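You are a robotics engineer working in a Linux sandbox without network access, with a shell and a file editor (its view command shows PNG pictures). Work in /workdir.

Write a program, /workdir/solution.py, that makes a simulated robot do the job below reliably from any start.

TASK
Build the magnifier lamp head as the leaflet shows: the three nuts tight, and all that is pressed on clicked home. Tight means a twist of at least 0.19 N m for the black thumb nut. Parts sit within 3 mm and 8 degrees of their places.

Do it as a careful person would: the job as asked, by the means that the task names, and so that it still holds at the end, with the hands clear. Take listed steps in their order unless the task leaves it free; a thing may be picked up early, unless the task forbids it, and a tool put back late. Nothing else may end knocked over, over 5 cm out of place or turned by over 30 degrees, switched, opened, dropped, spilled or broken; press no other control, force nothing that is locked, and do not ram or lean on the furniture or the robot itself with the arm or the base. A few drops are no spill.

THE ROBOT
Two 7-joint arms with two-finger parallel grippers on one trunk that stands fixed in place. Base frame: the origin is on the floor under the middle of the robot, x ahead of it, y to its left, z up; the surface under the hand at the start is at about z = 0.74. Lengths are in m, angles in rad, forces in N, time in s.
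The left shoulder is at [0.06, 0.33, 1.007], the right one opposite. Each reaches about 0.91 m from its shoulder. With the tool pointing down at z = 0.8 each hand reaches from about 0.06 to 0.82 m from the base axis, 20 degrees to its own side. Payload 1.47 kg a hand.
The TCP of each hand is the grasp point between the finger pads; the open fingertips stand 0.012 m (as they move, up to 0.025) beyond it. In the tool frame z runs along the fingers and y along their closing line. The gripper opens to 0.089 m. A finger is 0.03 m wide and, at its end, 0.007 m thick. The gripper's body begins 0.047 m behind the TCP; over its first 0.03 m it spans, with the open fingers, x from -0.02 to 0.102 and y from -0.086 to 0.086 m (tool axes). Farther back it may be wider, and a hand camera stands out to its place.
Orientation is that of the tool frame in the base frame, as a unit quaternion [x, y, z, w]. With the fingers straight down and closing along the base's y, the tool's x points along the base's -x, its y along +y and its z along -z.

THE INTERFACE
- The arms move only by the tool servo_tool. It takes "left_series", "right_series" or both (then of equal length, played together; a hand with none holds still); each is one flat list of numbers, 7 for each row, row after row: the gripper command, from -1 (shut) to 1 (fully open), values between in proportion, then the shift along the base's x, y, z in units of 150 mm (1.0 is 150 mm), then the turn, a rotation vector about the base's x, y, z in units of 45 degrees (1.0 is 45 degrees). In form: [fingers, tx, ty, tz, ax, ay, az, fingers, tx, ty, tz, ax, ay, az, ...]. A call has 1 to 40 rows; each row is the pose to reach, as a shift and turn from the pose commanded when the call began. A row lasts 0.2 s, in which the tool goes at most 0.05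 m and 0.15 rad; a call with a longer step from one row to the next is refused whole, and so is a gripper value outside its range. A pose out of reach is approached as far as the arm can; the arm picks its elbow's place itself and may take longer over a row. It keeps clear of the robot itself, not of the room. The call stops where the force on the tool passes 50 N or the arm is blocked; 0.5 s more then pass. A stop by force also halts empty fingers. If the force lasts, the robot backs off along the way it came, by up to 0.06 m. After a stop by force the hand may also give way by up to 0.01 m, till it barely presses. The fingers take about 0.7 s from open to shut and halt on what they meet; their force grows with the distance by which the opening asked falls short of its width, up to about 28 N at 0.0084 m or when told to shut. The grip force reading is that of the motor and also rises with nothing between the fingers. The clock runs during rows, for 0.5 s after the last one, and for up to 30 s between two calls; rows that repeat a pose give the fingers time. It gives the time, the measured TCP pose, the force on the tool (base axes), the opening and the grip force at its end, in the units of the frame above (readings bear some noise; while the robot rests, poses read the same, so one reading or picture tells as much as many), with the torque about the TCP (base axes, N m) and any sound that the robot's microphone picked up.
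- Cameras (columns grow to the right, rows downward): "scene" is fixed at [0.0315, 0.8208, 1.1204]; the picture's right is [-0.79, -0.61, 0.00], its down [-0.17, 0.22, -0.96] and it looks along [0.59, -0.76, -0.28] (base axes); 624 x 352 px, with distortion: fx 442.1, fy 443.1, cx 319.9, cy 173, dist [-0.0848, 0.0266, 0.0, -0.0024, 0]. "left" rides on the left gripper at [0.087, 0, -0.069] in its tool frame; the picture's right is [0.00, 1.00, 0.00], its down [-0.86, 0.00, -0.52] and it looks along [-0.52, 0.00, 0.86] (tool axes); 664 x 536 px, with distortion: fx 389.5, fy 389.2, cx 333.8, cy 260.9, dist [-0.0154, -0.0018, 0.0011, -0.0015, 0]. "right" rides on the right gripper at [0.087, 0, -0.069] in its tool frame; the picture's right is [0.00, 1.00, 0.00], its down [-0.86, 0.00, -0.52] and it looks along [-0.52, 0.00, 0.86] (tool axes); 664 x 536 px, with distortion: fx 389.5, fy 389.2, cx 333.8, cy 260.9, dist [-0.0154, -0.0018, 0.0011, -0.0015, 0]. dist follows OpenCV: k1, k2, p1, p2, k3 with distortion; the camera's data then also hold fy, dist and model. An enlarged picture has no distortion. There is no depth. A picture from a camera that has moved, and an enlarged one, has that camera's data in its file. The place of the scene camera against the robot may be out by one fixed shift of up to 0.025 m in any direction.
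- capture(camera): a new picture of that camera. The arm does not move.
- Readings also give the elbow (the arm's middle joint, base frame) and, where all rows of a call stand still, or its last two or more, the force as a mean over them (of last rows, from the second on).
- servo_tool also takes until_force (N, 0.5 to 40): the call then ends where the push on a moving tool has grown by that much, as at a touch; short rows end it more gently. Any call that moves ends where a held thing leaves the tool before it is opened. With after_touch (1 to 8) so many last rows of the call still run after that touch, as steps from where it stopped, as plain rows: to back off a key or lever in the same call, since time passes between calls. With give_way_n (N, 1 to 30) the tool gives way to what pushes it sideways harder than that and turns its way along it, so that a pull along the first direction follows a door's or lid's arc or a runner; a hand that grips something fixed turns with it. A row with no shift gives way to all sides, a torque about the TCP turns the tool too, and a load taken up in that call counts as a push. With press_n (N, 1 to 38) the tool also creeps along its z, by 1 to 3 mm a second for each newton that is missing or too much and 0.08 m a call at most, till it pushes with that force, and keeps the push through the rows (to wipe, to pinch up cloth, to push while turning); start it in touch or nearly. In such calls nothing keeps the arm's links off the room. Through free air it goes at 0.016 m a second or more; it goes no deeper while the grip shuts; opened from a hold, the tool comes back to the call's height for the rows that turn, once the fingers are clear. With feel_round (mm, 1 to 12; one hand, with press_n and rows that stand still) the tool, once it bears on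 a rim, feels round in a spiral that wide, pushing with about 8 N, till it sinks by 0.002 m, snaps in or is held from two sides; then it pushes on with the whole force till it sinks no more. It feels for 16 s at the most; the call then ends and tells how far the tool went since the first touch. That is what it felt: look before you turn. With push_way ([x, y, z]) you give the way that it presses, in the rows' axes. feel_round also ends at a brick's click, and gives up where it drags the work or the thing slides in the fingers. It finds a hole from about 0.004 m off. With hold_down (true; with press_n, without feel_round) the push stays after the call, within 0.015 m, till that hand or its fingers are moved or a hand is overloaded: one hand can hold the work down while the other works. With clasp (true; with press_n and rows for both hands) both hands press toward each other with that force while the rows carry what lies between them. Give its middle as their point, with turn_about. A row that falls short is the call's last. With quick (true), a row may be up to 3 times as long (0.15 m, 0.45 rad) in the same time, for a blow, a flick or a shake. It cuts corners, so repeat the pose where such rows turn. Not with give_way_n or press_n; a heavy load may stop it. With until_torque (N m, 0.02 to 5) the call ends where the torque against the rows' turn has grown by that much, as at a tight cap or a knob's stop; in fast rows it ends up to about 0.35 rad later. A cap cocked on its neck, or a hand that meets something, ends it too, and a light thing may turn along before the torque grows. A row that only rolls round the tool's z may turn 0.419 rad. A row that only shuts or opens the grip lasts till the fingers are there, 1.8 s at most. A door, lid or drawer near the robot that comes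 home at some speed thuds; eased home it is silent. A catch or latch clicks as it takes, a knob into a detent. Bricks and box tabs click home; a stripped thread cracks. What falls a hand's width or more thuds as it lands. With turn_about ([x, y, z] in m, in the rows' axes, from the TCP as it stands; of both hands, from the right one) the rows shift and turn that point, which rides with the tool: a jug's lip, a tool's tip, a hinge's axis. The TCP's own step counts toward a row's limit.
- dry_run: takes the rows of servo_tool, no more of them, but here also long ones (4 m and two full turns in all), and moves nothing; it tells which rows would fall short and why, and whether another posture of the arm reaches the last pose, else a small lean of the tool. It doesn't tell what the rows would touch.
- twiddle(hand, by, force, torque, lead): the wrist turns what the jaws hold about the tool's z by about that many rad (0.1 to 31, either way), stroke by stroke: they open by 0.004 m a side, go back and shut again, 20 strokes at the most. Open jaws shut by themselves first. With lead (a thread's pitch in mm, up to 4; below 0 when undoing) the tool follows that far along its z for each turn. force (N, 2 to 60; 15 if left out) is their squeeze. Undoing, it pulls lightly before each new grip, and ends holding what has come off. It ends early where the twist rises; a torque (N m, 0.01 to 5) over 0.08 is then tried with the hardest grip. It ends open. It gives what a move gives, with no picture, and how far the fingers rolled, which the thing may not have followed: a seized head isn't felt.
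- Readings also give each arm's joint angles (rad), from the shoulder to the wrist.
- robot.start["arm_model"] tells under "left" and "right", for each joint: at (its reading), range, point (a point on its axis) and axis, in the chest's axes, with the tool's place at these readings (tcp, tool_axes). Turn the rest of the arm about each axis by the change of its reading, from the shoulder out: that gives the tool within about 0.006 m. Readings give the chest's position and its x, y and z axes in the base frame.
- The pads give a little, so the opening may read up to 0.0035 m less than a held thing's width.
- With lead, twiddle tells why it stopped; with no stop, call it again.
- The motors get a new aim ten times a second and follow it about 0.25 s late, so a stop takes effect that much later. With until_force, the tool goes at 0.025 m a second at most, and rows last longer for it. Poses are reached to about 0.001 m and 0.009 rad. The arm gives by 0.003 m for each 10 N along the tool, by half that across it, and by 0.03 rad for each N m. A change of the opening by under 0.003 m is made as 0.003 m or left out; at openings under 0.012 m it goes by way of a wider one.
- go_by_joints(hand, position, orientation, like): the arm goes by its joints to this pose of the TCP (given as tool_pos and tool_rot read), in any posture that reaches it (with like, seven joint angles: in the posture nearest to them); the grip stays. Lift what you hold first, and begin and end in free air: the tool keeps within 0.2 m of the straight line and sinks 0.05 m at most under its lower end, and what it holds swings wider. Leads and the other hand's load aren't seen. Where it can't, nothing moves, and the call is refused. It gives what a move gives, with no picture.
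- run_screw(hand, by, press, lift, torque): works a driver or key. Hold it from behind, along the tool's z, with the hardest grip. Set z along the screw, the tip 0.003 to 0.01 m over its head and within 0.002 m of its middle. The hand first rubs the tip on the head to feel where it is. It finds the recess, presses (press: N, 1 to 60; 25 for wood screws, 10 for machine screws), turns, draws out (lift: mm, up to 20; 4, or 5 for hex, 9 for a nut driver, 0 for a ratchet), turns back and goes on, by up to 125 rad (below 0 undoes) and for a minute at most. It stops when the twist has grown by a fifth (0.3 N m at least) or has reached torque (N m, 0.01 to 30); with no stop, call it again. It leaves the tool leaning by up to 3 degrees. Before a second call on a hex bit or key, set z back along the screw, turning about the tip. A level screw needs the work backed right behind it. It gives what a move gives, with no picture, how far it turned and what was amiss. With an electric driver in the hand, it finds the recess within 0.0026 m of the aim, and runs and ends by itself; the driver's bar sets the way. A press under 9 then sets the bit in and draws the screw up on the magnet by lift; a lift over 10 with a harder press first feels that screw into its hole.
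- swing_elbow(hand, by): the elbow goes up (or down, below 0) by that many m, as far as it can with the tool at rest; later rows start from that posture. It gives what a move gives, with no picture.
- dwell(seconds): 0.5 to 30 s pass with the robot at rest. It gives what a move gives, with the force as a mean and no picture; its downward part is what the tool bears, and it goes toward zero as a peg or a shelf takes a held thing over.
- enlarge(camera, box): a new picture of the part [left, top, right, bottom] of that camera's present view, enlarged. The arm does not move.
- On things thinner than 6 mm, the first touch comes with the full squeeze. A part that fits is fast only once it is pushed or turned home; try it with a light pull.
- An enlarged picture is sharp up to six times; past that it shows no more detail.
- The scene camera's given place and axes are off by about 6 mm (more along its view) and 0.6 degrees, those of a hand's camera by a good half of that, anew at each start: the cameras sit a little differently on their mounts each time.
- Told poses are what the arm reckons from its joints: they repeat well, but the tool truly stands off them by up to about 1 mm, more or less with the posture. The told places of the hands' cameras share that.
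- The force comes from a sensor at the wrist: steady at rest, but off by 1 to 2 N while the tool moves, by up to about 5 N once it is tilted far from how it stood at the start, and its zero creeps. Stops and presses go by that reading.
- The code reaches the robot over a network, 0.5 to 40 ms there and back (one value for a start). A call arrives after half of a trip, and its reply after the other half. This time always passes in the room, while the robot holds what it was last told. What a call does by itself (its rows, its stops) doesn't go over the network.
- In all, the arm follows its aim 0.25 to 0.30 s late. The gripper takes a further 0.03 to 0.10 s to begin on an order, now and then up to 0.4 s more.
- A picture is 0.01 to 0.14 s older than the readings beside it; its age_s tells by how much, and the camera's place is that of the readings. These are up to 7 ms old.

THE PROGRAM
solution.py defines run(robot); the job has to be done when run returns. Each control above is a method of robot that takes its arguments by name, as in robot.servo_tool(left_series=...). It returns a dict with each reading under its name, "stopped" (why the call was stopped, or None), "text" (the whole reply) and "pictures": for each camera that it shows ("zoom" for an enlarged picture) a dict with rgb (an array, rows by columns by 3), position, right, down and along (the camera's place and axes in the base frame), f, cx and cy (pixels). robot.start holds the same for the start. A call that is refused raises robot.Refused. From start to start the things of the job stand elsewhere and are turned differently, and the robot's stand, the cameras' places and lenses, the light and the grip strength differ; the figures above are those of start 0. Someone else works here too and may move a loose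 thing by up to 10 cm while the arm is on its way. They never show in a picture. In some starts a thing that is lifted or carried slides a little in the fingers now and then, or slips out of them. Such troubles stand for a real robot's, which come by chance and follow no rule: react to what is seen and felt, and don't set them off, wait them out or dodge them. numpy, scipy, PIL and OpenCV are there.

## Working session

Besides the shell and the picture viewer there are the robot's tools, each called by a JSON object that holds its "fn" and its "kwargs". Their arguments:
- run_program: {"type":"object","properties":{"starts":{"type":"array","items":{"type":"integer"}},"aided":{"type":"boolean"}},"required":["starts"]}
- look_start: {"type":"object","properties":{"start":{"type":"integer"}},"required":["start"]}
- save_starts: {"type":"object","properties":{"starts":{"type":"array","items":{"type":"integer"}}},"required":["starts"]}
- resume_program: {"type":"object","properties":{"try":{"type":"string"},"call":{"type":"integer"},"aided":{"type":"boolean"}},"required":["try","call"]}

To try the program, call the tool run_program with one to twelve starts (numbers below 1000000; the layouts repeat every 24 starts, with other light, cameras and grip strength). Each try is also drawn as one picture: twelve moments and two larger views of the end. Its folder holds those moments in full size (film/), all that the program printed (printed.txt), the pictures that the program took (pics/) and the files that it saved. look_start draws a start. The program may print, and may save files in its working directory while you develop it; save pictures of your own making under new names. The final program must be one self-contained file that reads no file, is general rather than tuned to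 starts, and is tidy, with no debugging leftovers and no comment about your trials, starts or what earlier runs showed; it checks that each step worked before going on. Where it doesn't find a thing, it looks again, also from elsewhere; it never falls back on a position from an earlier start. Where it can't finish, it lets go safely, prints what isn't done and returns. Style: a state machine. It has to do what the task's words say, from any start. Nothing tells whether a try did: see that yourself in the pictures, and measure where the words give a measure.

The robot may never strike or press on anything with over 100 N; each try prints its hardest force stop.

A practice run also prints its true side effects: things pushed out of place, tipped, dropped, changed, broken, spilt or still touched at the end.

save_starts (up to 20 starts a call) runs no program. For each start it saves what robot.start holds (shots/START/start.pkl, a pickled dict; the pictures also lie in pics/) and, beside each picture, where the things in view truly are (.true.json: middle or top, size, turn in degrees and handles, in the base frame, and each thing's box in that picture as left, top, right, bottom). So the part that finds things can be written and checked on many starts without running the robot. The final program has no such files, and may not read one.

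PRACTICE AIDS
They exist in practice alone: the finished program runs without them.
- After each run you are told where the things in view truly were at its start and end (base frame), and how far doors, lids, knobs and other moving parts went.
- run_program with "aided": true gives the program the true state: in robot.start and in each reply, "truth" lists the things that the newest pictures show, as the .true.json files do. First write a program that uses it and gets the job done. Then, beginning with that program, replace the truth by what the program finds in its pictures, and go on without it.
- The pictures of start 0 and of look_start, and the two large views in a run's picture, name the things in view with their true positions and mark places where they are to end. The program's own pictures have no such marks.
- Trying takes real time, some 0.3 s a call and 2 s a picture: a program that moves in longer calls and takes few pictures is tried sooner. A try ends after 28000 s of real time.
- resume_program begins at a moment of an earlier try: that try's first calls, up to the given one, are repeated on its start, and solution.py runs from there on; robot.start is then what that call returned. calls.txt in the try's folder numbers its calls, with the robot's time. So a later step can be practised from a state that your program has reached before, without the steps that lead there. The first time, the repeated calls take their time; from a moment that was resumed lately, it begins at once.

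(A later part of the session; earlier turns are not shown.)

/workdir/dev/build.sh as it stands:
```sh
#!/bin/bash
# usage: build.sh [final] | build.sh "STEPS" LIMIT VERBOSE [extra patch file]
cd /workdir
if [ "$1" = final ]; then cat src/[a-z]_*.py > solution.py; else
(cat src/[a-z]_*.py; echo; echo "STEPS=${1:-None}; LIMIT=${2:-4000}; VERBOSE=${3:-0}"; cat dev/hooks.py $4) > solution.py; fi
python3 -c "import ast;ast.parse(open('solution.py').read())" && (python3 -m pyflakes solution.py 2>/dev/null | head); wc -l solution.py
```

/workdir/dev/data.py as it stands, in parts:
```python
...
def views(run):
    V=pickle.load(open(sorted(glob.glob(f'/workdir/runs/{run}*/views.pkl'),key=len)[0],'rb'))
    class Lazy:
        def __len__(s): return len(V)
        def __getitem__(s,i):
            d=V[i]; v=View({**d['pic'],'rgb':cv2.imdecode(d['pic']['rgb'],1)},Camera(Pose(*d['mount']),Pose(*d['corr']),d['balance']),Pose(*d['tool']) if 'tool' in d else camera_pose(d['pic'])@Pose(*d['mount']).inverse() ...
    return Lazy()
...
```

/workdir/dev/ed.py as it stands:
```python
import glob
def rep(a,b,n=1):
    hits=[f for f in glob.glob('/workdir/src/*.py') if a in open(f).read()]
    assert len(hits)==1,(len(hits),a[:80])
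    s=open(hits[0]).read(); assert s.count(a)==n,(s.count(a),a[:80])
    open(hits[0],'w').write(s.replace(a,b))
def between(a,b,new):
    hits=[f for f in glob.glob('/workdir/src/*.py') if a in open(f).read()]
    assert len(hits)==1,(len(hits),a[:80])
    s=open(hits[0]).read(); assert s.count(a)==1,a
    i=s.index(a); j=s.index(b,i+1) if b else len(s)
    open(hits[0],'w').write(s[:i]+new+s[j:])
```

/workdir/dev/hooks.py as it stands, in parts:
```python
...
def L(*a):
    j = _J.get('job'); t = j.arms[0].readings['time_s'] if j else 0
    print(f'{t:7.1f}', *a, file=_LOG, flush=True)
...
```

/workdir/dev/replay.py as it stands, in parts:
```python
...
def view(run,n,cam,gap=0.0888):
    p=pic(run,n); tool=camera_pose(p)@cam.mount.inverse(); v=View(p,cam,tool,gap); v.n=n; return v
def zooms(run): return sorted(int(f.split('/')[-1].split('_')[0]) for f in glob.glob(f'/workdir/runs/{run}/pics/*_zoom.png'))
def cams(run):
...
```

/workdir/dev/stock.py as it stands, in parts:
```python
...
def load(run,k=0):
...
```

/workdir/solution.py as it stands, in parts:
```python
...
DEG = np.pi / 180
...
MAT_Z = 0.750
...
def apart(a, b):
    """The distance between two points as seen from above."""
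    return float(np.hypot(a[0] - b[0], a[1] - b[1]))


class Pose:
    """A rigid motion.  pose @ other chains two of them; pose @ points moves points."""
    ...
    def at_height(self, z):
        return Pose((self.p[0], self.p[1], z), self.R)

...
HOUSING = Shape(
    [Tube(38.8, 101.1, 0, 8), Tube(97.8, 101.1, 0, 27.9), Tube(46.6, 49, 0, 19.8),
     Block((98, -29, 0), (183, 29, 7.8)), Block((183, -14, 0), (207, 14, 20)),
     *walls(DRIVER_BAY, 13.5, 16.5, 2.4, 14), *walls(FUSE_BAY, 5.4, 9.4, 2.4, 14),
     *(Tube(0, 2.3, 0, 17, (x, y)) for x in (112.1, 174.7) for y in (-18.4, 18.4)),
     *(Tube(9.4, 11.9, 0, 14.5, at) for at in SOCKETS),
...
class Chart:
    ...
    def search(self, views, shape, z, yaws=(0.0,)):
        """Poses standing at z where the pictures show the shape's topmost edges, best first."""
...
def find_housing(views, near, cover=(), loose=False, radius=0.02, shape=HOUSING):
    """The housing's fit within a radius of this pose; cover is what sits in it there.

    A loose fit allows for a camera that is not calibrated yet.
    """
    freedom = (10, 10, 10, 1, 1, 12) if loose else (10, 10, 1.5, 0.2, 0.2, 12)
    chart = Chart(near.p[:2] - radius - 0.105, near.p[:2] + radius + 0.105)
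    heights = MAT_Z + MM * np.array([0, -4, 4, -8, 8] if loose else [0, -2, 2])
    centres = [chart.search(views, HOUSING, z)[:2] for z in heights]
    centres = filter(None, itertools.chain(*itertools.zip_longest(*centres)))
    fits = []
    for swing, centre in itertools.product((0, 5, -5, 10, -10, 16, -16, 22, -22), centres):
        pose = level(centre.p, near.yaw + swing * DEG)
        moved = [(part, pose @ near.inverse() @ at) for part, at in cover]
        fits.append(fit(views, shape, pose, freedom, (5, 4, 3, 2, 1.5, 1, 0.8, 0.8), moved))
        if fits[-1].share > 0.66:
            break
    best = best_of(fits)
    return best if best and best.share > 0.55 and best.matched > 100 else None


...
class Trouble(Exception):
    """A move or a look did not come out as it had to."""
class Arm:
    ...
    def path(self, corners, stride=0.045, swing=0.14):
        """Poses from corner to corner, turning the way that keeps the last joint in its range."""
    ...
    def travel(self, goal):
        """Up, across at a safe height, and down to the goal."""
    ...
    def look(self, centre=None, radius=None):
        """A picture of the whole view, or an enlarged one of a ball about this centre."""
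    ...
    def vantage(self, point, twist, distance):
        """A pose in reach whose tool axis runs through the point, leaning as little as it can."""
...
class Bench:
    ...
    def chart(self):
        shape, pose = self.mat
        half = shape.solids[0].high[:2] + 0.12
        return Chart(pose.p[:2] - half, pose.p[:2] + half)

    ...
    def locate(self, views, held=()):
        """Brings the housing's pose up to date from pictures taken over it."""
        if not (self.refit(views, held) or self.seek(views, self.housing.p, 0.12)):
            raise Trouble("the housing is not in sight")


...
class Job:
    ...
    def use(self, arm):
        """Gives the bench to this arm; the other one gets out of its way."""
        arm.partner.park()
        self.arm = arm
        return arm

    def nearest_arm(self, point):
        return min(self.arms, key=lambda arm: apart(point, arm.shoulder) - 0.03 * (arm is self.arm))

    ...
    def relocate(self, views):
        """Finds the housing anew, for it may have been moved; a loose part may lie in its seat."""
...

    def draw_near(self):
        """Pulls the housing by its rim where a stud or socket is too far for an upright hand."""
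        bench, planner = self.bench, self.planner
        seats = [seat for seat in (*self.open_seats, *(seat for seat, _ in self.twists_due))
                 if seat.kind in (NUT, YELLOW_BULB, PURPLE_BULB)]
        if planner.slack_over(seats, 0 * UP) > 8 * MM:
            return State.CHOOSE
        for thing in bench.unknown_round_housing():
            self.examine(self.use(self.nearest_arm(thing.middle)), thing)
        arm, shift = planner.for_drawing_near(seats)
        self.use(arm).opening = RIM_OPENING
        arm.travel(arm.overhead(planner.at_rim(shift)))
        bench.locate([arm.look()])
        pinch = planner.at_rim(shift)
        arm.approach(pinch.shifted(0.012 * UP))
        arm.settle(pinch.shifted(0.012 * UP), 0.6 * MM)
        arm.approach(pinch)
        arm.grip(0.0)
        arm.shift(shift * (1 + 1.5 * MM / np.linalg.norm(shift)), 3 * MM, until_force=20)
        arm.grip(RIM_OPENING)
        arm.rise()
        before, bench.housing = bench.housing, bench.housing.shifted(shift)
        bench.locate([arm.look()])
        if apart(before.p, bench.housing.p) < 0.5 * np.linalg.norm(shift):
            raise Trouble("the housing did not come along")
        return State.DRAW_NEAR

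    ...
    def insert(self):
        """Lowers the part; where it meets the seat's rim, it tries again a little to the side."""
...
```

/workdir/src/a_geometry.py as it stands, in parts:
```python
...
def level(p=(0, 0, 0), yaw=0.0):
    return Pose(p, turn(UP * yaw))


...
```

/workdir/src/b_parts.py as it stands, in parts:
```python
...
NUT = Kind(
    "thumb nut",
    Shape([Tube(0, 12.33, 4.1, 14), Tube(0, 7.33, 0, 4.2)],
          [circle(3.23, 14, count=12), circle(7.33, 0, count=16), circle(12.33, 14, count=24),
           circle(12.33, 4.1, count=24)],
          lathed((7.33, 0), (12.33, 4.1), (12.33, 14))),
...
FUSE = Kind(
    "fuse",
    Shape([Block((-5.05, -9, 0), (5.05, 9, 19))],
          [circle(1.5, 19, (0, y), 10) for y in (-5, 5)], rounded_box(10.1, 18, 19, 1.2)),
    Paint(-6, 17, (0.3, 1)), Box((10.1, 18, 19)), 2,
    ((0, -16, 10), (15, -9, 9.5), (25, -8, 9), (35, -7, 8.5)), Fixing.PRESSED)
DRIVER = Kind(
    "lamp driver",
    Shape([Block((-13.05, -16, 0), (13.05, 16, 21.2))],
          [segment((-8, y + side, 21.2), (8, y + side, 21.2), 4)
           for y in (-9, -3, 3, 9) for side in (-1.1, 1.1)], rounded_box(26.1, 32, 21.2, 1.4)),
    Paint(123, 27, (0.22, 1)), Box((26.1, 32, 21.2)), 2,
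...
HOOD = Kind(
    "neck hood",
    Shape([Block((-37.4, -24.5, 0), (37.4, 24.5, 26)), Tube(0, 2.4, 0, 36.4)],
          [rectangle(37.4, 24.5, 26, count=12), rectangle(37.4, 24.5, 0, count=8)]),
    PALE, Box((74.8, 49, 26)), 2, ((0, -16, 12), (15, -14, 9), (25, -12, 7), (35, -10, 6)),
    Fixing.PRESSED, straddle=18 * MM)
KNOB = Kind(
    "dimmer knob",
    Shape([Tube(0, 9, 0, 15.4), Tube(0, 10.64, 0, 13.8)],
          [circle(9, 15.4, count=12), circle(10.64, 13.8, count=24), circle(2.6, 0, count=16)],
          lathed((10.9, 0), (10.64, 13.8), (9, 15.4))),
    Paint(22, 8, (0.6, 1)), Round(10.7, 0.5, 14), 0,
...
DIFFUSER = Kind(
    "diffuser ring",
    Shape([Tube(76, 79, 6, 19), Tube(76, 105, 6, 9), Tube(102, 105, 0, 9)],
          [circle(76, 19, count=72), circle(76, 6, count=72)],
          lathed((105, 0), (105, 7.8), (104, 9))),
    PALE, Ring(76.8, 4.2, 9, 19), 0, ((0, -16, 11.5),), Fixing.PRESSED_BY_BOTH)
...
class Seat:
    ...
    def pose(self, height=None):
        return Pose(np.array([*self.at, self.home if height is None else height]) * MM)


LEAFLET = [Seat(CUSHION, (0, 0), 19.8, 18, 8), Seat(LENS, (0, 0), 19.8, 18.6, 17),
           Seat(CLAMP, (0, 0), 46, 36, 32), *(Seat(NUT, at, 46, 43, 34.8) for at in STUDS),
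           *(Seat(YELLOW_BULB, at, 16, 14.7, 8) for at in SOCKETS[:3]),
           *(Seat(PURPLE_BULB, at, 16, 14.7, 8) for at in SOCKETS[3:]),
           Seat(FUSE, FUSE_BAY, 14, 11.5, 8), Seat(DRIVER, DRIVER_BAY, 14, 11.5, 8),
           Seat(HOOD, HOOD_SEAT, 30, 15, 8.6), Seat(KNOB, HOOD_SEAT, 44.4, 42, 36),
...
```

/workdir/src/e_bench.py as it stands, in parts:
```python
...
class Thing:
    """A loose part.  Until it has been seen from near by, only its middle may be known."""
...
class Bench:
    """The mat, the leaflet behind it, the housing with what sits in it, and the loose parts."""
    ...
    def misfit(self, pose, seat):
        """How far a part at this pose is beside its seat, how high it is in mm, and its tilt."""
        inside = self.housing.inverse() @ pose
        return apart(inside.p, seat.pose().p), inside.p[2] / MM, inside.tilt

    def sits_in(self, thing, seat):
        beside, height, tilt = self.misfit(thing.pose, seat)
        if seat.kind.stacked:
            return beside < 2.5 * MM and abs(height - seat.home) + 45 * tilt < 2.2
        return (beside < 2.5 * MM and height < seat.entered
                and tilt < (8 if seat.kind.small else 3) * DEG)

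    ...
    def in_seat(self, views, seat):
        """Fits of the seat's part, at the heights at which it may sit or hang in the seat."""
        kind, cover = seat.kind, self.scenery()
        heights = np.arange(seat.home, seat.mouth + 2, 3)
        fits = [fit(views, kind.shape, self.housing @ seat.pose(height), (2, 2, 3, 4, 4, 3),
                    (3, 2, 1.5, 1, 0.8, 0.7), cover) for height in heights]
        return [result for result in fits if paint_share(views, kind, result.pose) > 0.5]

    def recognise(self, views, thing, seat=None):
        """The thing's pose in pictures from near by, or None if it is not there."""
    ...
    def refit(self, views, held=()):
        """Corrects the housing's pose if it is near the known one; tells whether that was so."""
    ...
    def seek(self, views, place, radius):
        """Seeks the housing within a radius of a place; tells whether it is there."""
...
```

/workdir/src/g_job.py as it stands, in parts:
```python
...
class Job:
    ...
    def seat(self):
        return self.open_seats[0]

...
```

View /tmp/a.png

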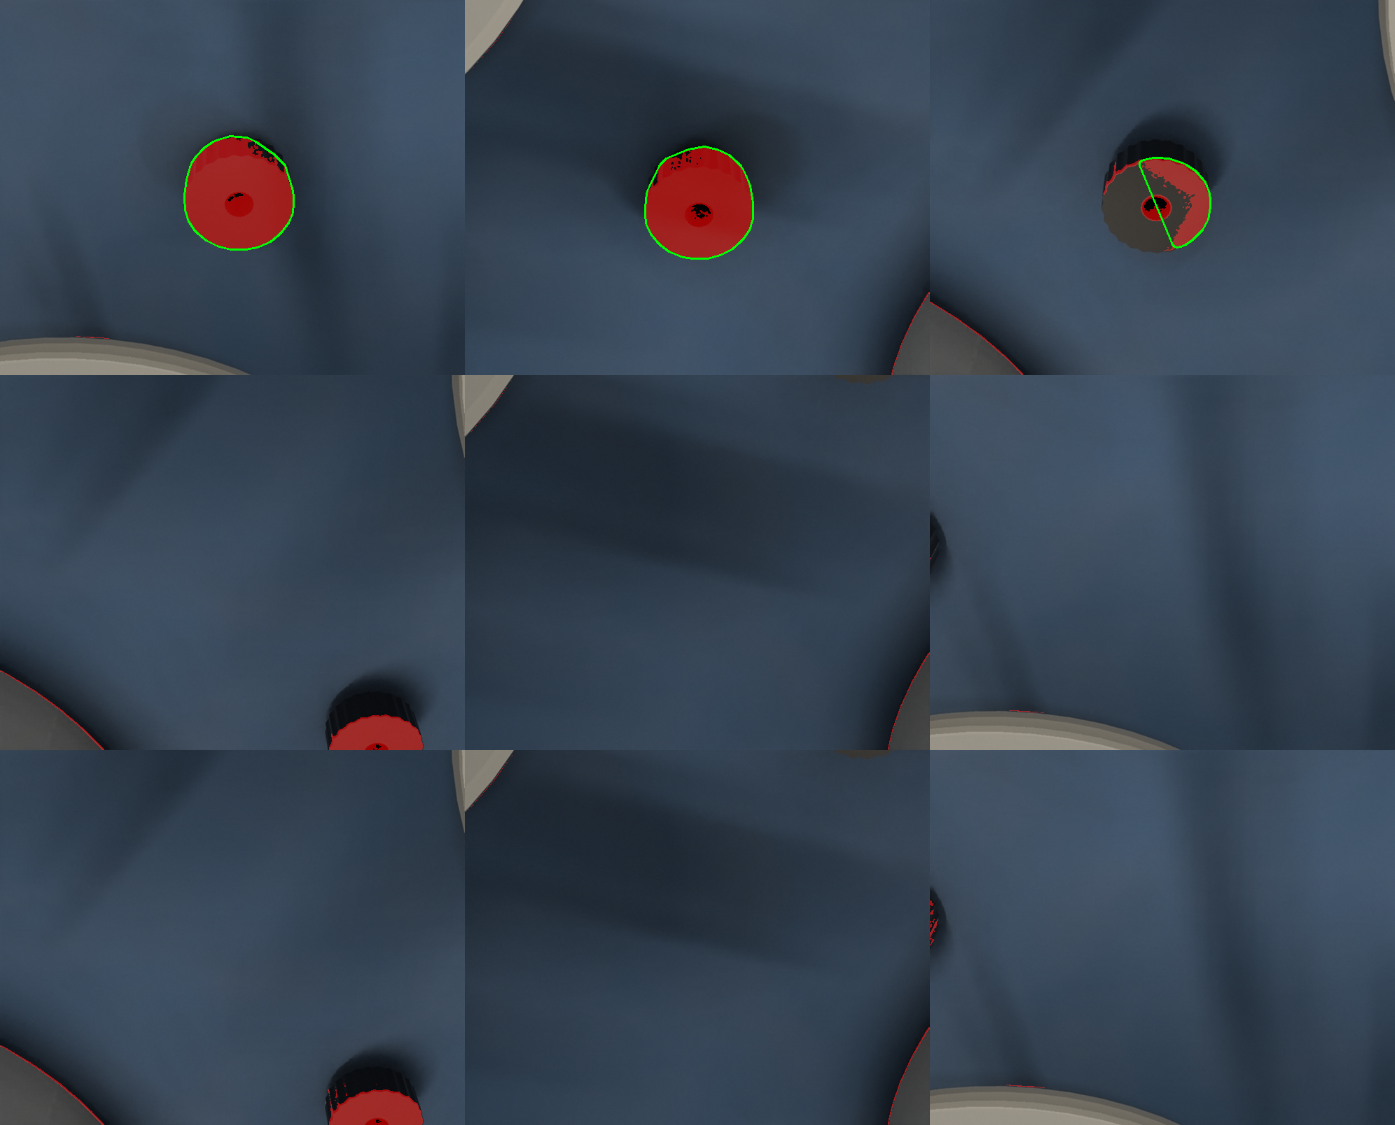

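```bash
cd /workdir; diff -ru src_bak_0100 src; dev/build.sh final; awk 'length>100' solution.py
```

```text
diff -ru src_bak_0100/b_parts.py src/b_parts.py
--- src_bak_0100/b_parts.py	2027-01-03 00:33:37.524804479 +0000
+++ src/b_parts.py	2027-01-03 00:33:37.542790548 +0000
@@ -22,7 +22,10 @@
      *(segment((102, y, 7), (183, y, 7), 14) for y in (-28.9, 28.9)),
      *(rectangle(x + wall, y + wall, z, at, 6) for wall, z in ((0, 8), (2.4, 8), (2.4, 14))
        for x, y, at in ((13.5, 16.5, DRIVER_BAY), (5.4, 9.4, FUSE_BAY)))])
-HOODED_HOUSING = Shape(HOUSING.solids, [HOUSING.edges, rectangle(37.4, 24.5, 34.6, HOOD_SEAT, 16)])
+HOODED_HOUSING = Shape(  # with the tops of the hood and the nuts, which the diffuser leaves in view
+    HOUSING.solids,
+    [HOUSING.edges, rectangle(37.4, 24.5, 34.6, HOOD_SEAT, 16),
+     *(circle(r, 48.6, at, count) for at in STUDS for r, count in ((12.33, 48), (3.23, 12)))])
 
 
 @dataclass(frozen=True)
@@ -139,6 +142,10 @@
         return self.shape.radius < 0.03
 
     @property
+    def wide(self):
+        return self.shape.radius > 0.1
+
+    @property
     def stacked(self):
         """Whether it is one of the rings that lie loose on each other until the nuts hold them."""
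         return self.fixing is Fixing.LAID
diff -ru src_bak_0100/c_vision.py src/c_vision.py
--- src_bak_0100/c_vision.py	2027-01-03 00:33:37.524818619 +0000
+++ src/c_vision.py	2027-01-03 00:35:33.557795063 +0000
@@ -314,7 +314,7 @@
         return [pose for _, pose in sorted(found, key=lambda pair: -pair[0])]
 
 
-def find_housing(views, near, cover=(), loose=False, radius=0.02):
+def find_housing(views, near, cover=(), loose=False, radius=0.02, shape=HOUSING):
     """The housing's fit within a radius of this pose; cover is what sits in it there.
 
     A loose fit allows for a camera that is not calibrated yet.
@@ -327,8 +327,8 @@
     fits = []
     for swing, centre in itertools.product((0, 5, -5, 10, -10, 16, -16, 22, -22), centres):
         pose = level(centre.p, near.yaw + swing * DEG)
-        moved = [(shape, pose @ near.inverse() @ at) for shape, at in cover]
-        fits.append(fit(views, HOUSING, pose, freedom, (5, 4, 3, 2, 1.5, 1, 0.8, 0.8), moved))
+        moved = [(part, pose @ near.inverse() @ at) for part, at in cover]
+        fits.append(fit(views, shape, pose, freedom, (5, 4, 3, 2, 1.5, 1, 0.8, 0.8), moved))
         if fits[-1].share > 0.66:
             break
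     best = best_of(fits)
@@ -357,7 +357,10 @@
 
 
 def candidates(views, kind, centre):
-    """Poses, with their tops in different directions, that fill the coloured patch in each view."""
+    """Poses, with their tops in different directions, that fill the coloured patches in the views.
+
+    A gleam may take the colour away in some of the views; then the others have to do.
+    """
     shape, middle = kind.shape, kind.shape.middle
     hull = shape.hull - middle
     spins = np.arange(12 if kind.symmetry else 1) * 15 * DEG
@@ -367,10 +370,11 @@
         planes, levels = [], []
         for view in views:
             border = blob(view, kind.paint, centre, np.linalg.norm(hull, axis=1).max() + margin)
-            if border is None:
-                return []
-            planes.append(view.planes(border[(border @ ways.T).argmax(axis=0)], ways))
-            levels.append(planes[-1] @ view.camera.p)
+            if border is not None:
+                planes.append(view.planes(border[(border @ ways.T).argmax(axis=0)], ways))
+                levels.append(planes[-1] @ view.camera.p)
+        if not planes:
+            return []
         planes = np.concatenate(planes)
         room = np.concatenate(levels) - ((planes @ attitudes) @ hull.T).max(axis=2)
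         weights = np.ones_like(room)
@@ -389,6 +393,13 @@
     return poses
 
 
+def standing(views, kind, centre):
+    """Poses on the mat or the table near this point, where the edges of the part's top show."""
+    chart = Chart(centre[:2] - 0.035, centre[:2] + 0.035)
+    return [pose for z in (MAT_Z, TABLE_Z) for pose in chart.search(views, kind.shape, z)
+            if apart(pose.p, centre) < 0.012 and paint_share(views, kind, pose) > 0.1]
+
+
 def recognise_small(views, kind, centre, cover):
     """The fit of a small part near this point, in whatever attitude it lies.
 
@@ -403,7 +414,7 @@
     steps = np.array(list(itertools.product((-2, 0, 2), (-2, 0, 2), (-2, 0, 2)))) * MM
     open_views = [view for view in views if view.shows(centre[None], cover)[0]]
     guesses, fits = candidates(open_views if len(open_views) > 1 else views, kind, centre), []
-    for batch in (guesses[:14], guesses[14:]):
+    for batch in (guesses[:14], standing(views, kind, centre), guesses[14:]):
         rough = fitted(batch)
         fits += fitted((result.pose @ Pose(pivot - R @ pivot, R) for result in rough[:2]
                         for R in turns for pivot in pivots), (3, 2, 1.5, 1, 0.7, 0.7))
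diff -ru src_bak_0100/e_bench.py src/e_bench.py
--- src_bak_0100/e_bench.py	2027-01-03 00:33:37.524885559 +0000
+++ src/e_bench.py	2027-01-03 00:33:37.543539938 +0000
@@ -32,6 +32,11 @@
         self.phantoms = []
         self.mat = self.leaflet = self.table = None
 
+    @property
+    def shape(self):
+        """The shape by which the housing is found in pictures."""
+        return HOODED_HOUSING if any(seat.kind is HOOD for seat in self.seated) else HOUSING
+
     def cover(self):
         """The shapes and poses of the parts that sit in the housing."""
         return [(seat.kind.shape, self.housing @ pose) for seat, pose in self.seated.items()]
@@ -227,24 +232,29 @@
             chart = Chart(thing.middle[:2] - span, thing.middle[:2] + span)
             fits.append(recognise_large(views, kind, chart, cover, 0.6))
         best = best_of(filter(None, fits))
-        return best.pose if best and best.share > 0.6 and best.matched > 50 else None
+        enough = 0.5 if kind.wide else 0.6
+        return best.pose if best and best.share > enough and best.matched > 50 else None
 
     def refit(self, views, held=()):
         """Corrects the housing's pose if it is near the known one; tells whether that was so."""
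-        hooded = any(seat.kind is HOOD for seat in self.seated)
         for wide in ((), (8, 6, 5, 4)):
-            result = fit(views, HOODED_HOUSING if hooded else HOUSING, self.housing,
-                         (5, 5, 1.5, 0.2, 0.2, 5), (*wide, 3, 2, 1.5, 1, 0.8, 0.8),
-                         [*self.cover(), *held])
+            result = fit(views, self.shape, self.housing, (5, 5, 1.5, 0.2, 0.2, 5),
+                         (*wide, 3, 2, 1.5, 1, 0.8, 0.8), [*self.cover(), *held])
             if result.share > 0.62 and result.matched > 30:
                 self.housing = level(result.pose.p, result.pose.yaw)
                 return True
         return False
 
+    def seek(self, views, place, radius):
+        """Seeks the housing within a radius of a place; tells whether it is there."""
+        near = level(place, self.housing.yaw)
+        cover = [(seat.kind.shape, near @ pose) for seat, pose in self.seated.items()]
+        result = find_housing(views, near, cover, radius=radius, shape=self.shape)
+        if result:
+            self.housing = level(result.pose.p, result.pose.yaw)
+        return result is not None
+
     def locate(self, views, held=()):
         """Brings the housing's pose up to date from pictures taken over it."""
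-        if not self.refit(views, held):
-            result = find_housing(views, self.housing, self.cover(), radius=0.12)
-            if result is None:
-                raise Trouble("the housing is not in sight")
-            self.housing = level(result.pose.p, result.pose.yaw)
+        if not (self.refit(views, held) or self.seek(views, self.housing.p, 0.12)):
+            raise Trouble("the housing is not in sight")
diff -ru src_bak_0100/g_job.py src/g_job.py
--- src_bak_0100/g_job.py	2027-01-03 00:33:37.524973449 +0000
+++ src/g_job.py	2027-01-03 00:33:37.544012548 +0000
@@ -166,26 +166,24 @@
                 point = centre + (-0.02, offset * arm.sign, 0)
                 arm.travel(arm.vantage(point, way * twist * DEG + self.swing, 0.25))
                 views.append(arm.look())
+        self.in_doubt = self.taken_up.intersection(self.open_seats)
         if self.bench.mat is None:
             self.bench.find_mat(views)
         else:
             self.relocate(views)
         kinds = list(dict.fromkeys(seat.kind for seat in self.open_seats))
         self.bench.take_stock(views, kinds)
-        self.in_doubt = self.taken_up.intersection(self.open_seats)
         return State.DRAW_NEAR
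 
     def relocate(self, views):
-        """Finds the housing anew, in case that it has been moved."""
+        """Finds the housing anew, for it may have been moved; a loose part may lie in its seat."""
         bench = self.bench
+        loose = [(seat.kind.shape, bench.housing @ seat.pose()) for seat in self.in_doubt]
         for guess in [bench.housing, *bench.chart().search(views, HOUSING, MAT_Z)[:2]]:
             arm = self.use(self.nearest_arm(guess.p))
-            arm.travel(arm.vantage(guess.p, 0.0, 0.15))
-            near = level(guess.p, bench.housing.yaw)
-            cover = [(shape, near @ bench.housing.inverse() @ at) for shape, at in bench.cover()]
-            result = find_housing([arm.look()], near, cover)
-            if result:
-                bench.housing = level(result.pose.p, result.pose.yaw)
+            arm.travel(arm.vantage(guess.p, self.swing, 0.15))
+            view = arm.look()
+            if bench.seek([view], guess.p, 0.02) or bench.refit([view], loose):
                 return
         raise Trouble("the housing is not in sight")
 
@@ -256,12 +254,12 @@
 
     def examine(self, arm, thing):
         """Learns how the thing lies; if it is not there, it is struck off the list."""
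-        shape = thing.kind.shape
-        distance = 0.085 if shape.radius < 0.1 else 0.13
-        point = thing.middle.copy()
+        shape, point = thing.kind.shape, thing.middle.copy()
+        distance = 0.13 if thing.kind.wide else 0.085
         views = arm.look_round(point, shape.radius + 0.03, distance, self.swing)
-        if apart(point, self.bench.housing.p) < 0.07:
-            self.bench.locate(views, [(shape, thing.pose)])
+        cover = [(shape, thing.pose)]
+        if apart(point, self.bench.housing.p) < 0.07 and not self.bench.refit(views, cover):
+            self.bench.locate([arm.look()], cover)
         at_seat = thing.kind is self.seat.kind and apart(point, self.target) < 0.012
         pose = self.bench.recognise(views, thing, self.seat if at_seat else None)
         if pose is None or self.bench.has_twin(thing, pose @ shape.middle):
@@ -570,7 +568,8 @@
     def run_down(self):
         """Turns the nut down to just over the clamp, which a nut that pulls alone would tilt."""
         seat = self.seat
-        turns = (self.bench.misfit(self.thing.pose, seat)[1] - seat.home - 0.3) / THREAD_PITCH
+        proud = min(self.bench.misfit(self.thing.pose, seat)[1] - seat.home, THREAD_LENGTH)
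+        turns = (proud - 0.3) / THREAD_PITCH
         flip = self.stand_at(seat)
         if seat not in self.threaded:
             self.threaded.append(seat)
2666 solution.py
```

```bash
cd /workdir; cat > /tmp/r10.py <<'EOF'
exec(open('/workdir/dev/replay.py').read())
np.set_printoptions(precision=1)
run='046_start62'; C=cams(run); c,h=C[0]
z=[n for n in zooms(run) if n>2303]
def fresh(d=(0,0,0)):
    b=Bench(level(np.array([.602,.0573,.75])+d,0.003)); b.seated={s:s.pose() for s in LEAFLET[:-1]}; return b
for d in ((0,0,0),(.003,0,0),(.004,-.005,0),(.012,.008,0),(-.05,.04,0)):
    b=fresh(d); loose=[(DIFFUSER.shape,b.housing@LEAFLET[-1].pose())]
    r3=b.refit([view(run,n,c) for n in (2297,2300,2303)],loose); p3=b.housing.p*1e3
    b=fresh(d); v=view(run,2337,c); t=time.time(); s=b.seek([v],b.housing.p,0.02); ps=b.housing.p*1e3; t=time.time()-t
    b=fresh(d); r1=b.refit([v],loose)
    print(np.array(d)*1e3,'three',r3,p3,'seek',s,ps,round(t),'one',r1,b.housing.p*1e3)
b=fresh(); vs=[view(run,n,c) for n in (2297,2300,2303)]; seat=LEAFLET[-1]; th=Thing(DIFFUSER,b.housing@seat.pose()); b.refit(vs,[(DIFFUSER.shape,th.pose)])
print([(f.matched,f.visible) for f in b.in_seat(vs,seat)]); p=b.recognise(vs,th,seat); th.pose=p; print(b.misfit(p,seat),b.sits_in(th,seat))
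EOF
python3 /tmp/r10.py
```

```text
[0. 0. 0.] three True [602.   57.4 749.9] seek False [602.   57.3 750. ] 3 one True [602.3  57.5 750.2]
[3. 0. 0.] three True [601.9  57.4 749.8] seek False [605.   57.3 750. ] 3 one True [602.3  57.5 750.2]
[ 4. -5.  0.] three True [602.   57.4 749.8] seek False [606.   52.3 750. ] 3 one True [602.3  57.5 750.2]
[12.  8.  0.] three False [614.   65.3 750. ] seek False [614.   65.3 750. ] 4 one False [614.   65.3 750. ]
[-50.  40.   0.] three False [552.   97.3 750. ] seek False [552.   97.3 750. ] 4 one False [552.   97.3 750. ]
[(392, 490), (394, 491), (390, 490)]
(0.0002522342164725932, np.float64(23.105620085207555), 0.00712354854894383) True
```

```bash
cd /workdir; python3 - <<'EOF'
import sys; sys.path.insert(0,'dev')
from ed import *
rep('''    centres = [chart.search(views, HOUSING, z)[:2] for z in heights]
''','''    centres = [chart.search(views, HOUSING, z)[:2] for z in heights]
    centres += [[centre.at_height(MAT_Z) for centre in chart.search(views, part, at.p[2])[:2]]
                for part, at in cover if part is DIFFUSER.shape]
''')
between('    def seek(self','    def locate(self','''    def seek(self, views, place, radius, seats=()):
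        """Whether the housing is within a radius of a place, with parts lying in these seats."""
        near = level(place, self.housing.yaw)
        parts = {**{seat: seat.pose() for seat in seats}, **self.seated}
        cover = [(seat.kind.shape, near @ pose) for seat, pose in parts.items()]
        result = find_housing(views, near, cover, radius=radius, shape=self.shape)
        if result:
            self.housing = level(result.pose.p, result.pose.yaw)
        return result is not None

''')
between('    def relocate(self','    def draw_near(self','''    def relocate(self, views):
        """Finds the housing anew, for it may have been moved; a loose part may hide much of it."""
        bench = self.bench
        for guess in [bench.housing, *bench.chart().search(views, HOUSING, MAT_Z)[:2]]:
            arm = self.use(self.nearest_arm(guess.p))
            arm.travel(arm.vantage(guess.p, self.swing, 0.15))
            above = [arm.look()]
            if bench.seek(above, guess.p, 0.02) or bench.seek(above, guess.p, 0.12, self.in_doubt):
                return
        raise Trouble("the housing is not in sight")

''')
EOF
cat > /tmp/r10.py <<'EOF'
exec(open('/workdir/dev/replay.py').read())
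import re
np.set_printoptions(precision=1)
def trial(name,v,h):
  out=[]
  for d,y in (((0,0,0),0),((.004,-.005,0),3),((.012,.008,0),-7),((-.05,.04,0),12)):
    b=Bench(level(h.p+d,h.yaw+y*DEG)); b.seated={s:s.pose() for s in LEAFLET[:-1]}; t=time.time()
    s=b.seek([v],b.housing.p,0.02); s2=s or b.seek([v],b.housing.p,0.12,[LEAFLET[-1]])
    out.append(f'{int(s)}{int(s2)} {apart(b.housing.p,h.p)*1e3:.1f}mm {(b.housing.yaw-h.yaw)/DEG:+.1f} {time.time()-t:.0f}s')
  print(name,*out,sep=' | ',flush=True)
run='046_start62'; C=cams(run); c,h=C[0]
for n in (2337,2297,2303): trial(n,view(run,n,c),level((.602,.0574,.75),0.003))
for f in sorted(glob.glob('/workdir/runs/04[23]*/log.txt')):
    run=f.split('/')[-2]; t=open(f).read(); m=re.findall(r'INSPECT diffuser ring.*\n(?:.*(?:swing|dry).*\n)*.*fit refit \[(\d+), (\d+), (\d+)\]',t)
    if not m: continue
    V=views(run); ns=list(map(int,m[0])); ft=[x for x in V[ns[0]].d['fits'] if x[0]=='refit'][0]
    trial(run,V[ns[1]],level(ft[3],Pose(ft[3],ft[4]).yaw))
EOF
dev/build.sh final; awk 'length>100' solution.py; timeout 570 python3 /tmp/r10.py
```

```text
2668 solution.py
2337 | 01 0.3mm -0.2 4s | 01 0.3mm -0.2 4s | 01 0.3mm -0.2 4s | 01 0.3mm -0.2 5s
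2297 | 01 0.2mm -0.0 4s | 01 0.2mm -0.0 5s | 01 0.2mm -0.0 5s | 01 0.2mm -0.0 6s
2303 | 01 0.3mm -0.2 4s | 01 0.3mm -0.3 4s | 01 0.3mm -0.2 4s | 01 0.3mm -0.3 5s
042_start26 | 01 0.0mm -0.1 4s | 01 0.0mm -0.1 4s | 01 0.0mm -0.1 4s | 01 0.0mm -0.1 5s
042_start27 | 01 0.3mm -0.0 4s | 01 0.3mm -0.0 4s | 01 0.3mm -0.0 5s | 01 0.3mm -0.0 6s
042_start28 | 01 0.1mm -0.0 4s | 01 0.1mm -0.0 4s | 01 0.0mm -0.0 4s | 01 0.1mm -0.0 6s
042_start29 | 01 0.1mm -0.0 4s | 01 0.1mm -0.0 4s | 01 0.1mm -0.0 5s | 01 0.1mm -0.0 5s
042_start30 | 01 0.2mm -0.0 4s | 01 0.2mm -0.0 4s | 01 0.2mm -0.0 5s | 01 0.2mm -0.0 7s
042_start31 | 01 0.1mm -0.0 4s | 01 0.1mm -0.0 4s | 01 0.1mm -0.0 4s | 01 0.1mm -0.0 6s
042_start32 | 11 0.0mm -0.1 0s | 11 0.0mm -0.1 0s | 11 0.0mm -0.1 0s | 11 0.0mm -0.0 2s
042_start34 | 01 0.1mm -0.0 4s | 01 0.1mm -0.0 4s | 01 0.1mm -0.0 4s | 01 0.1mm -0.0 6s
042_start36 | 01 0.1mm -0.0 4s | 01 0.1mm -0.0 4s | 01 0.1mm -0.0 4s | 01 0.0mm -0.0 6s
042_start37 | 01 0.1mm -0.0 4s | 01 0.1mm -0.0 4s | 01 0.1mm -0.0 5s | 01 0.1mm -0.0 6s
043_start33 | 01 0.1mm -0.1 4s | 01 0.1mm -0.1 4s | 01 0.1mm -0.1 5s | 01 0.1mm -0.1 6s
043_start35 | 11 0.4mm +0.1 0s | 11 0.4mm +0.1 0s | 11 0.4mm +0.1 1s | 11 0.4mm +0.1 2s
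043_start38 | 11 0.1mm +0.0 0s | 11 0.1mm +0.0 0s | 11 0.1mm +0.0 0s | 11 0.1mm -0.0 2s
043_start39 | 01 0.3mm +0.0 4s | 01 0.3mm +0.1 4s | 01 0.3mm +0.0 5s | 01 0.2mm +0.1 6s
043_start40 | 01 0.1mm -0.1 4s | 01 0.1mm -0.0 4s | 01 0.1mm -0.1 5s | 01 0.1mm -0.0 6s
043_start41 | 01 0.1mm -0.1 4s | 01 0.1mm -0.1 4s | 01 0.1mm -0.1 5s | 01 0.1mm -0.1 6s
043_start42 | 01 0.2mm -0.1 4s | 01 0.2mm -0.1 4s | 01 0.2mm -0.1 4s | 01 0.2mm -0.1 6s
043_start43 | 01 0.1mm -0.1 4s | 01 0.1mm -0.1 4s | 01 0.1mm -0.1 4s | 01 0.1mm -0.1 6s
043_start48 | 01 0.0mm -0.0 4s | 01 0.0mm -0.0 4s | 01 0.0mm -0.0 5s | 01 0.1mm -0.0 6s
043_start49 | 01 0.1mm -0.1 4s | 01 0.1mm -0.1 4s | 01 0.1mm -0.1 4s | 01 0.1mm -0.1 5s
043_start57 | 01 0.1mm -0.1 4s | 01 0.1mm -0.1 4s | 01 0.1mm -0.1 4s | 01 0.1mm -0.1 7s
043_start59 | 01 0.1mm -0.1 4s | 01 0.1mm -0.1 4s | 01 0.1mm -0.1 5s | 01 0.1mm -0.1 6s
```

```bash
cd /workdir; ls dev; cat dev/faults.py | cut -c1-220; cat dev/lg.sh
```

```text
askew.py
awk.py
build.sh
cal.pkl
cal0.npy
calchk.py
collect.py
data.py
dims.py
drawn.py
ed.py
faults.py
final_045.py
geo.py
hooks.py
layouts.py
lg.sh
m1.py
m2.py
m3.py
m4.py
m5.py
margins.py
mkresume.py
mkset.py
moves.py
nutmap.py
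probe_t.py
reachmap.py
replay.py
rings.py
set.pkl
show.py
small.pkl
smalls.py
stackfaults.py
stock.py
t1.py
t2.py
t3.py
t4.py
t5.py
t6.py
t7.py
t8.py
top.py
tplan.py
trec.py
# FAULTS: start -> {step index: [(dx, dy) in the housing's frame, ...]}
_align = Job.align
def _fa(s):
    todo = FAULTS.get(_J['start'], {}).get(LEAFLET.index(s.seat), [])
    if todo:
        dx, dy = todo.pop(0); arm = s.arm
        goal = s.goal(s.seat.mouth).shifted(s.bench.housing.R @ (np.array([dx - s.seat.at[0], dy - s.seat.at[1], 0]) * MM))
        arm.travel(arm.overhead(goal)); arm.rest()
        L('  FAULT drop', s.seat.kind.name, dx, dy); arm.grip(s.plan.width + 0.012); arm.rest(); arm.grip(0.0)
    return _align(s)
Job.align = _fa
_tg = Job.tighten
Job.tighten = lambda s: _tg(s) if LEAFLET[5] in s.bench.seated else (s.twists_due.clear(), State.CHOOSE)[1]
#!/bin/bash
# lg.sh run from to
awk -v a=${2:-0} -v b=${3:-99999} '$1>=a && $1<=b' /workdir/runs/$1/log.txt | grep -v "CHOOSE\|DRAW_NEAR\|DECIDE\|RECOVER\|CALIBRATE\|TICK_OFF\|fit pick\|fit recognise\|stopped in row.*TOUCH" | sed 's/np.float64//g; s/array//g; s/  */ /g; s/elbow/e/' | cut -c1-${4:-190}
```

```bash
cd /workdir; cat > dev/setbacks.py <<'EOF'
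# forced setbacks: A after an unpressed insert, B while carrying, C just before ticking off
_DONE = set()
def _due(s, mode):
    i = LEAFLET.index(s.seat) if s.open_seats else None
    if i is None or (i, mode) in _DONE: return False
    h = _J.setdefault('hash', int(round(s.arms[0].first_pose.p[0] * 1e4)) + int(round(s.arms[0].first_pose.p[1] * 1e4)))
    order = [0, 1, 2, 3, 5, 6, 9, 12, 13, 14, 15, 16]
    if i in order and ('ABC'[(order.index(i) + h) % 3] == mode or (mode == 'A' and i in (14, 16))):
        _DONE.add((i, mode)); L('  FORCED', mode, i, s.seat.kind.name); return True
    return False
_ins = Job.insert
def _fi(s):
    if not _due(s, 'A'): return _ins(s)
    if s.seat.kind in (HOOD, FUSE, DRIVER, KNOB): s.arm.push = lambda f: False
    try: _ins(s)
    finally: s.arm.__dict__.pop('push', None)
    raise Trouble('forced after insert')
Job.insert = _fi
_al = Job.align
def _fb(s):
    r = _al(s)
    if _due(s, 'B'): raise Trouble('forced in align')
    return r
Job.align = _fb
_to = Job.tick_off
def _fc(s):
    if s.seat.kind is not NUT and _due(s, 'C'): raise Trouble('forced before tick-off')
    return _to(s)
Job.tick_off = _fc
_sn = Job.spin_nut
def _fs(s, seat, flip):
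    _J['spins'] = _J.get('spins', 0) + 1
    if _J['state'] == 'RUN_DOWN' and _J['spins'] % 14 == 13 and _due(s, 'C'): raise Trouble('forced in run-down')
    return _sn(s, seat, flip)
Job.spin_nut = _fs
EOF
dev/build.sh None 8000 0 dev/setbacks.py; python3 - <<'EOF'
import json
for s in (44,45,46,47,60,61,62,63,64,65,66,67):
    d=json.load(open(f'/workdir/runs/046_start{s}/pics/000_left.json')); print(s,d['position'])
EOF
```

```text
2840 solution.py
44 [0.2988, 0.0657, 1.1377]
45 [0.335, 0.1909, 1.1102]
46 [0.3466, 0.1633, 1.082]
47 [0.3036, 0.0348, 1.1688]
60 [0.3663, 0.0969, 1.1115]
61 [0.362, 0.1128, 1.1241]
62 [0.3427, 0.173, 1.0828]
63 [0.3477, 0.1604, 1.1095]
64 [0.3734, 0.0485, 1.0653]
65 [0.3016, 0.0508, 1.1697]
66 [0.3488, 0.1574, 1.0867]
67 [0.3467, 0.1631, 1.0936]
```

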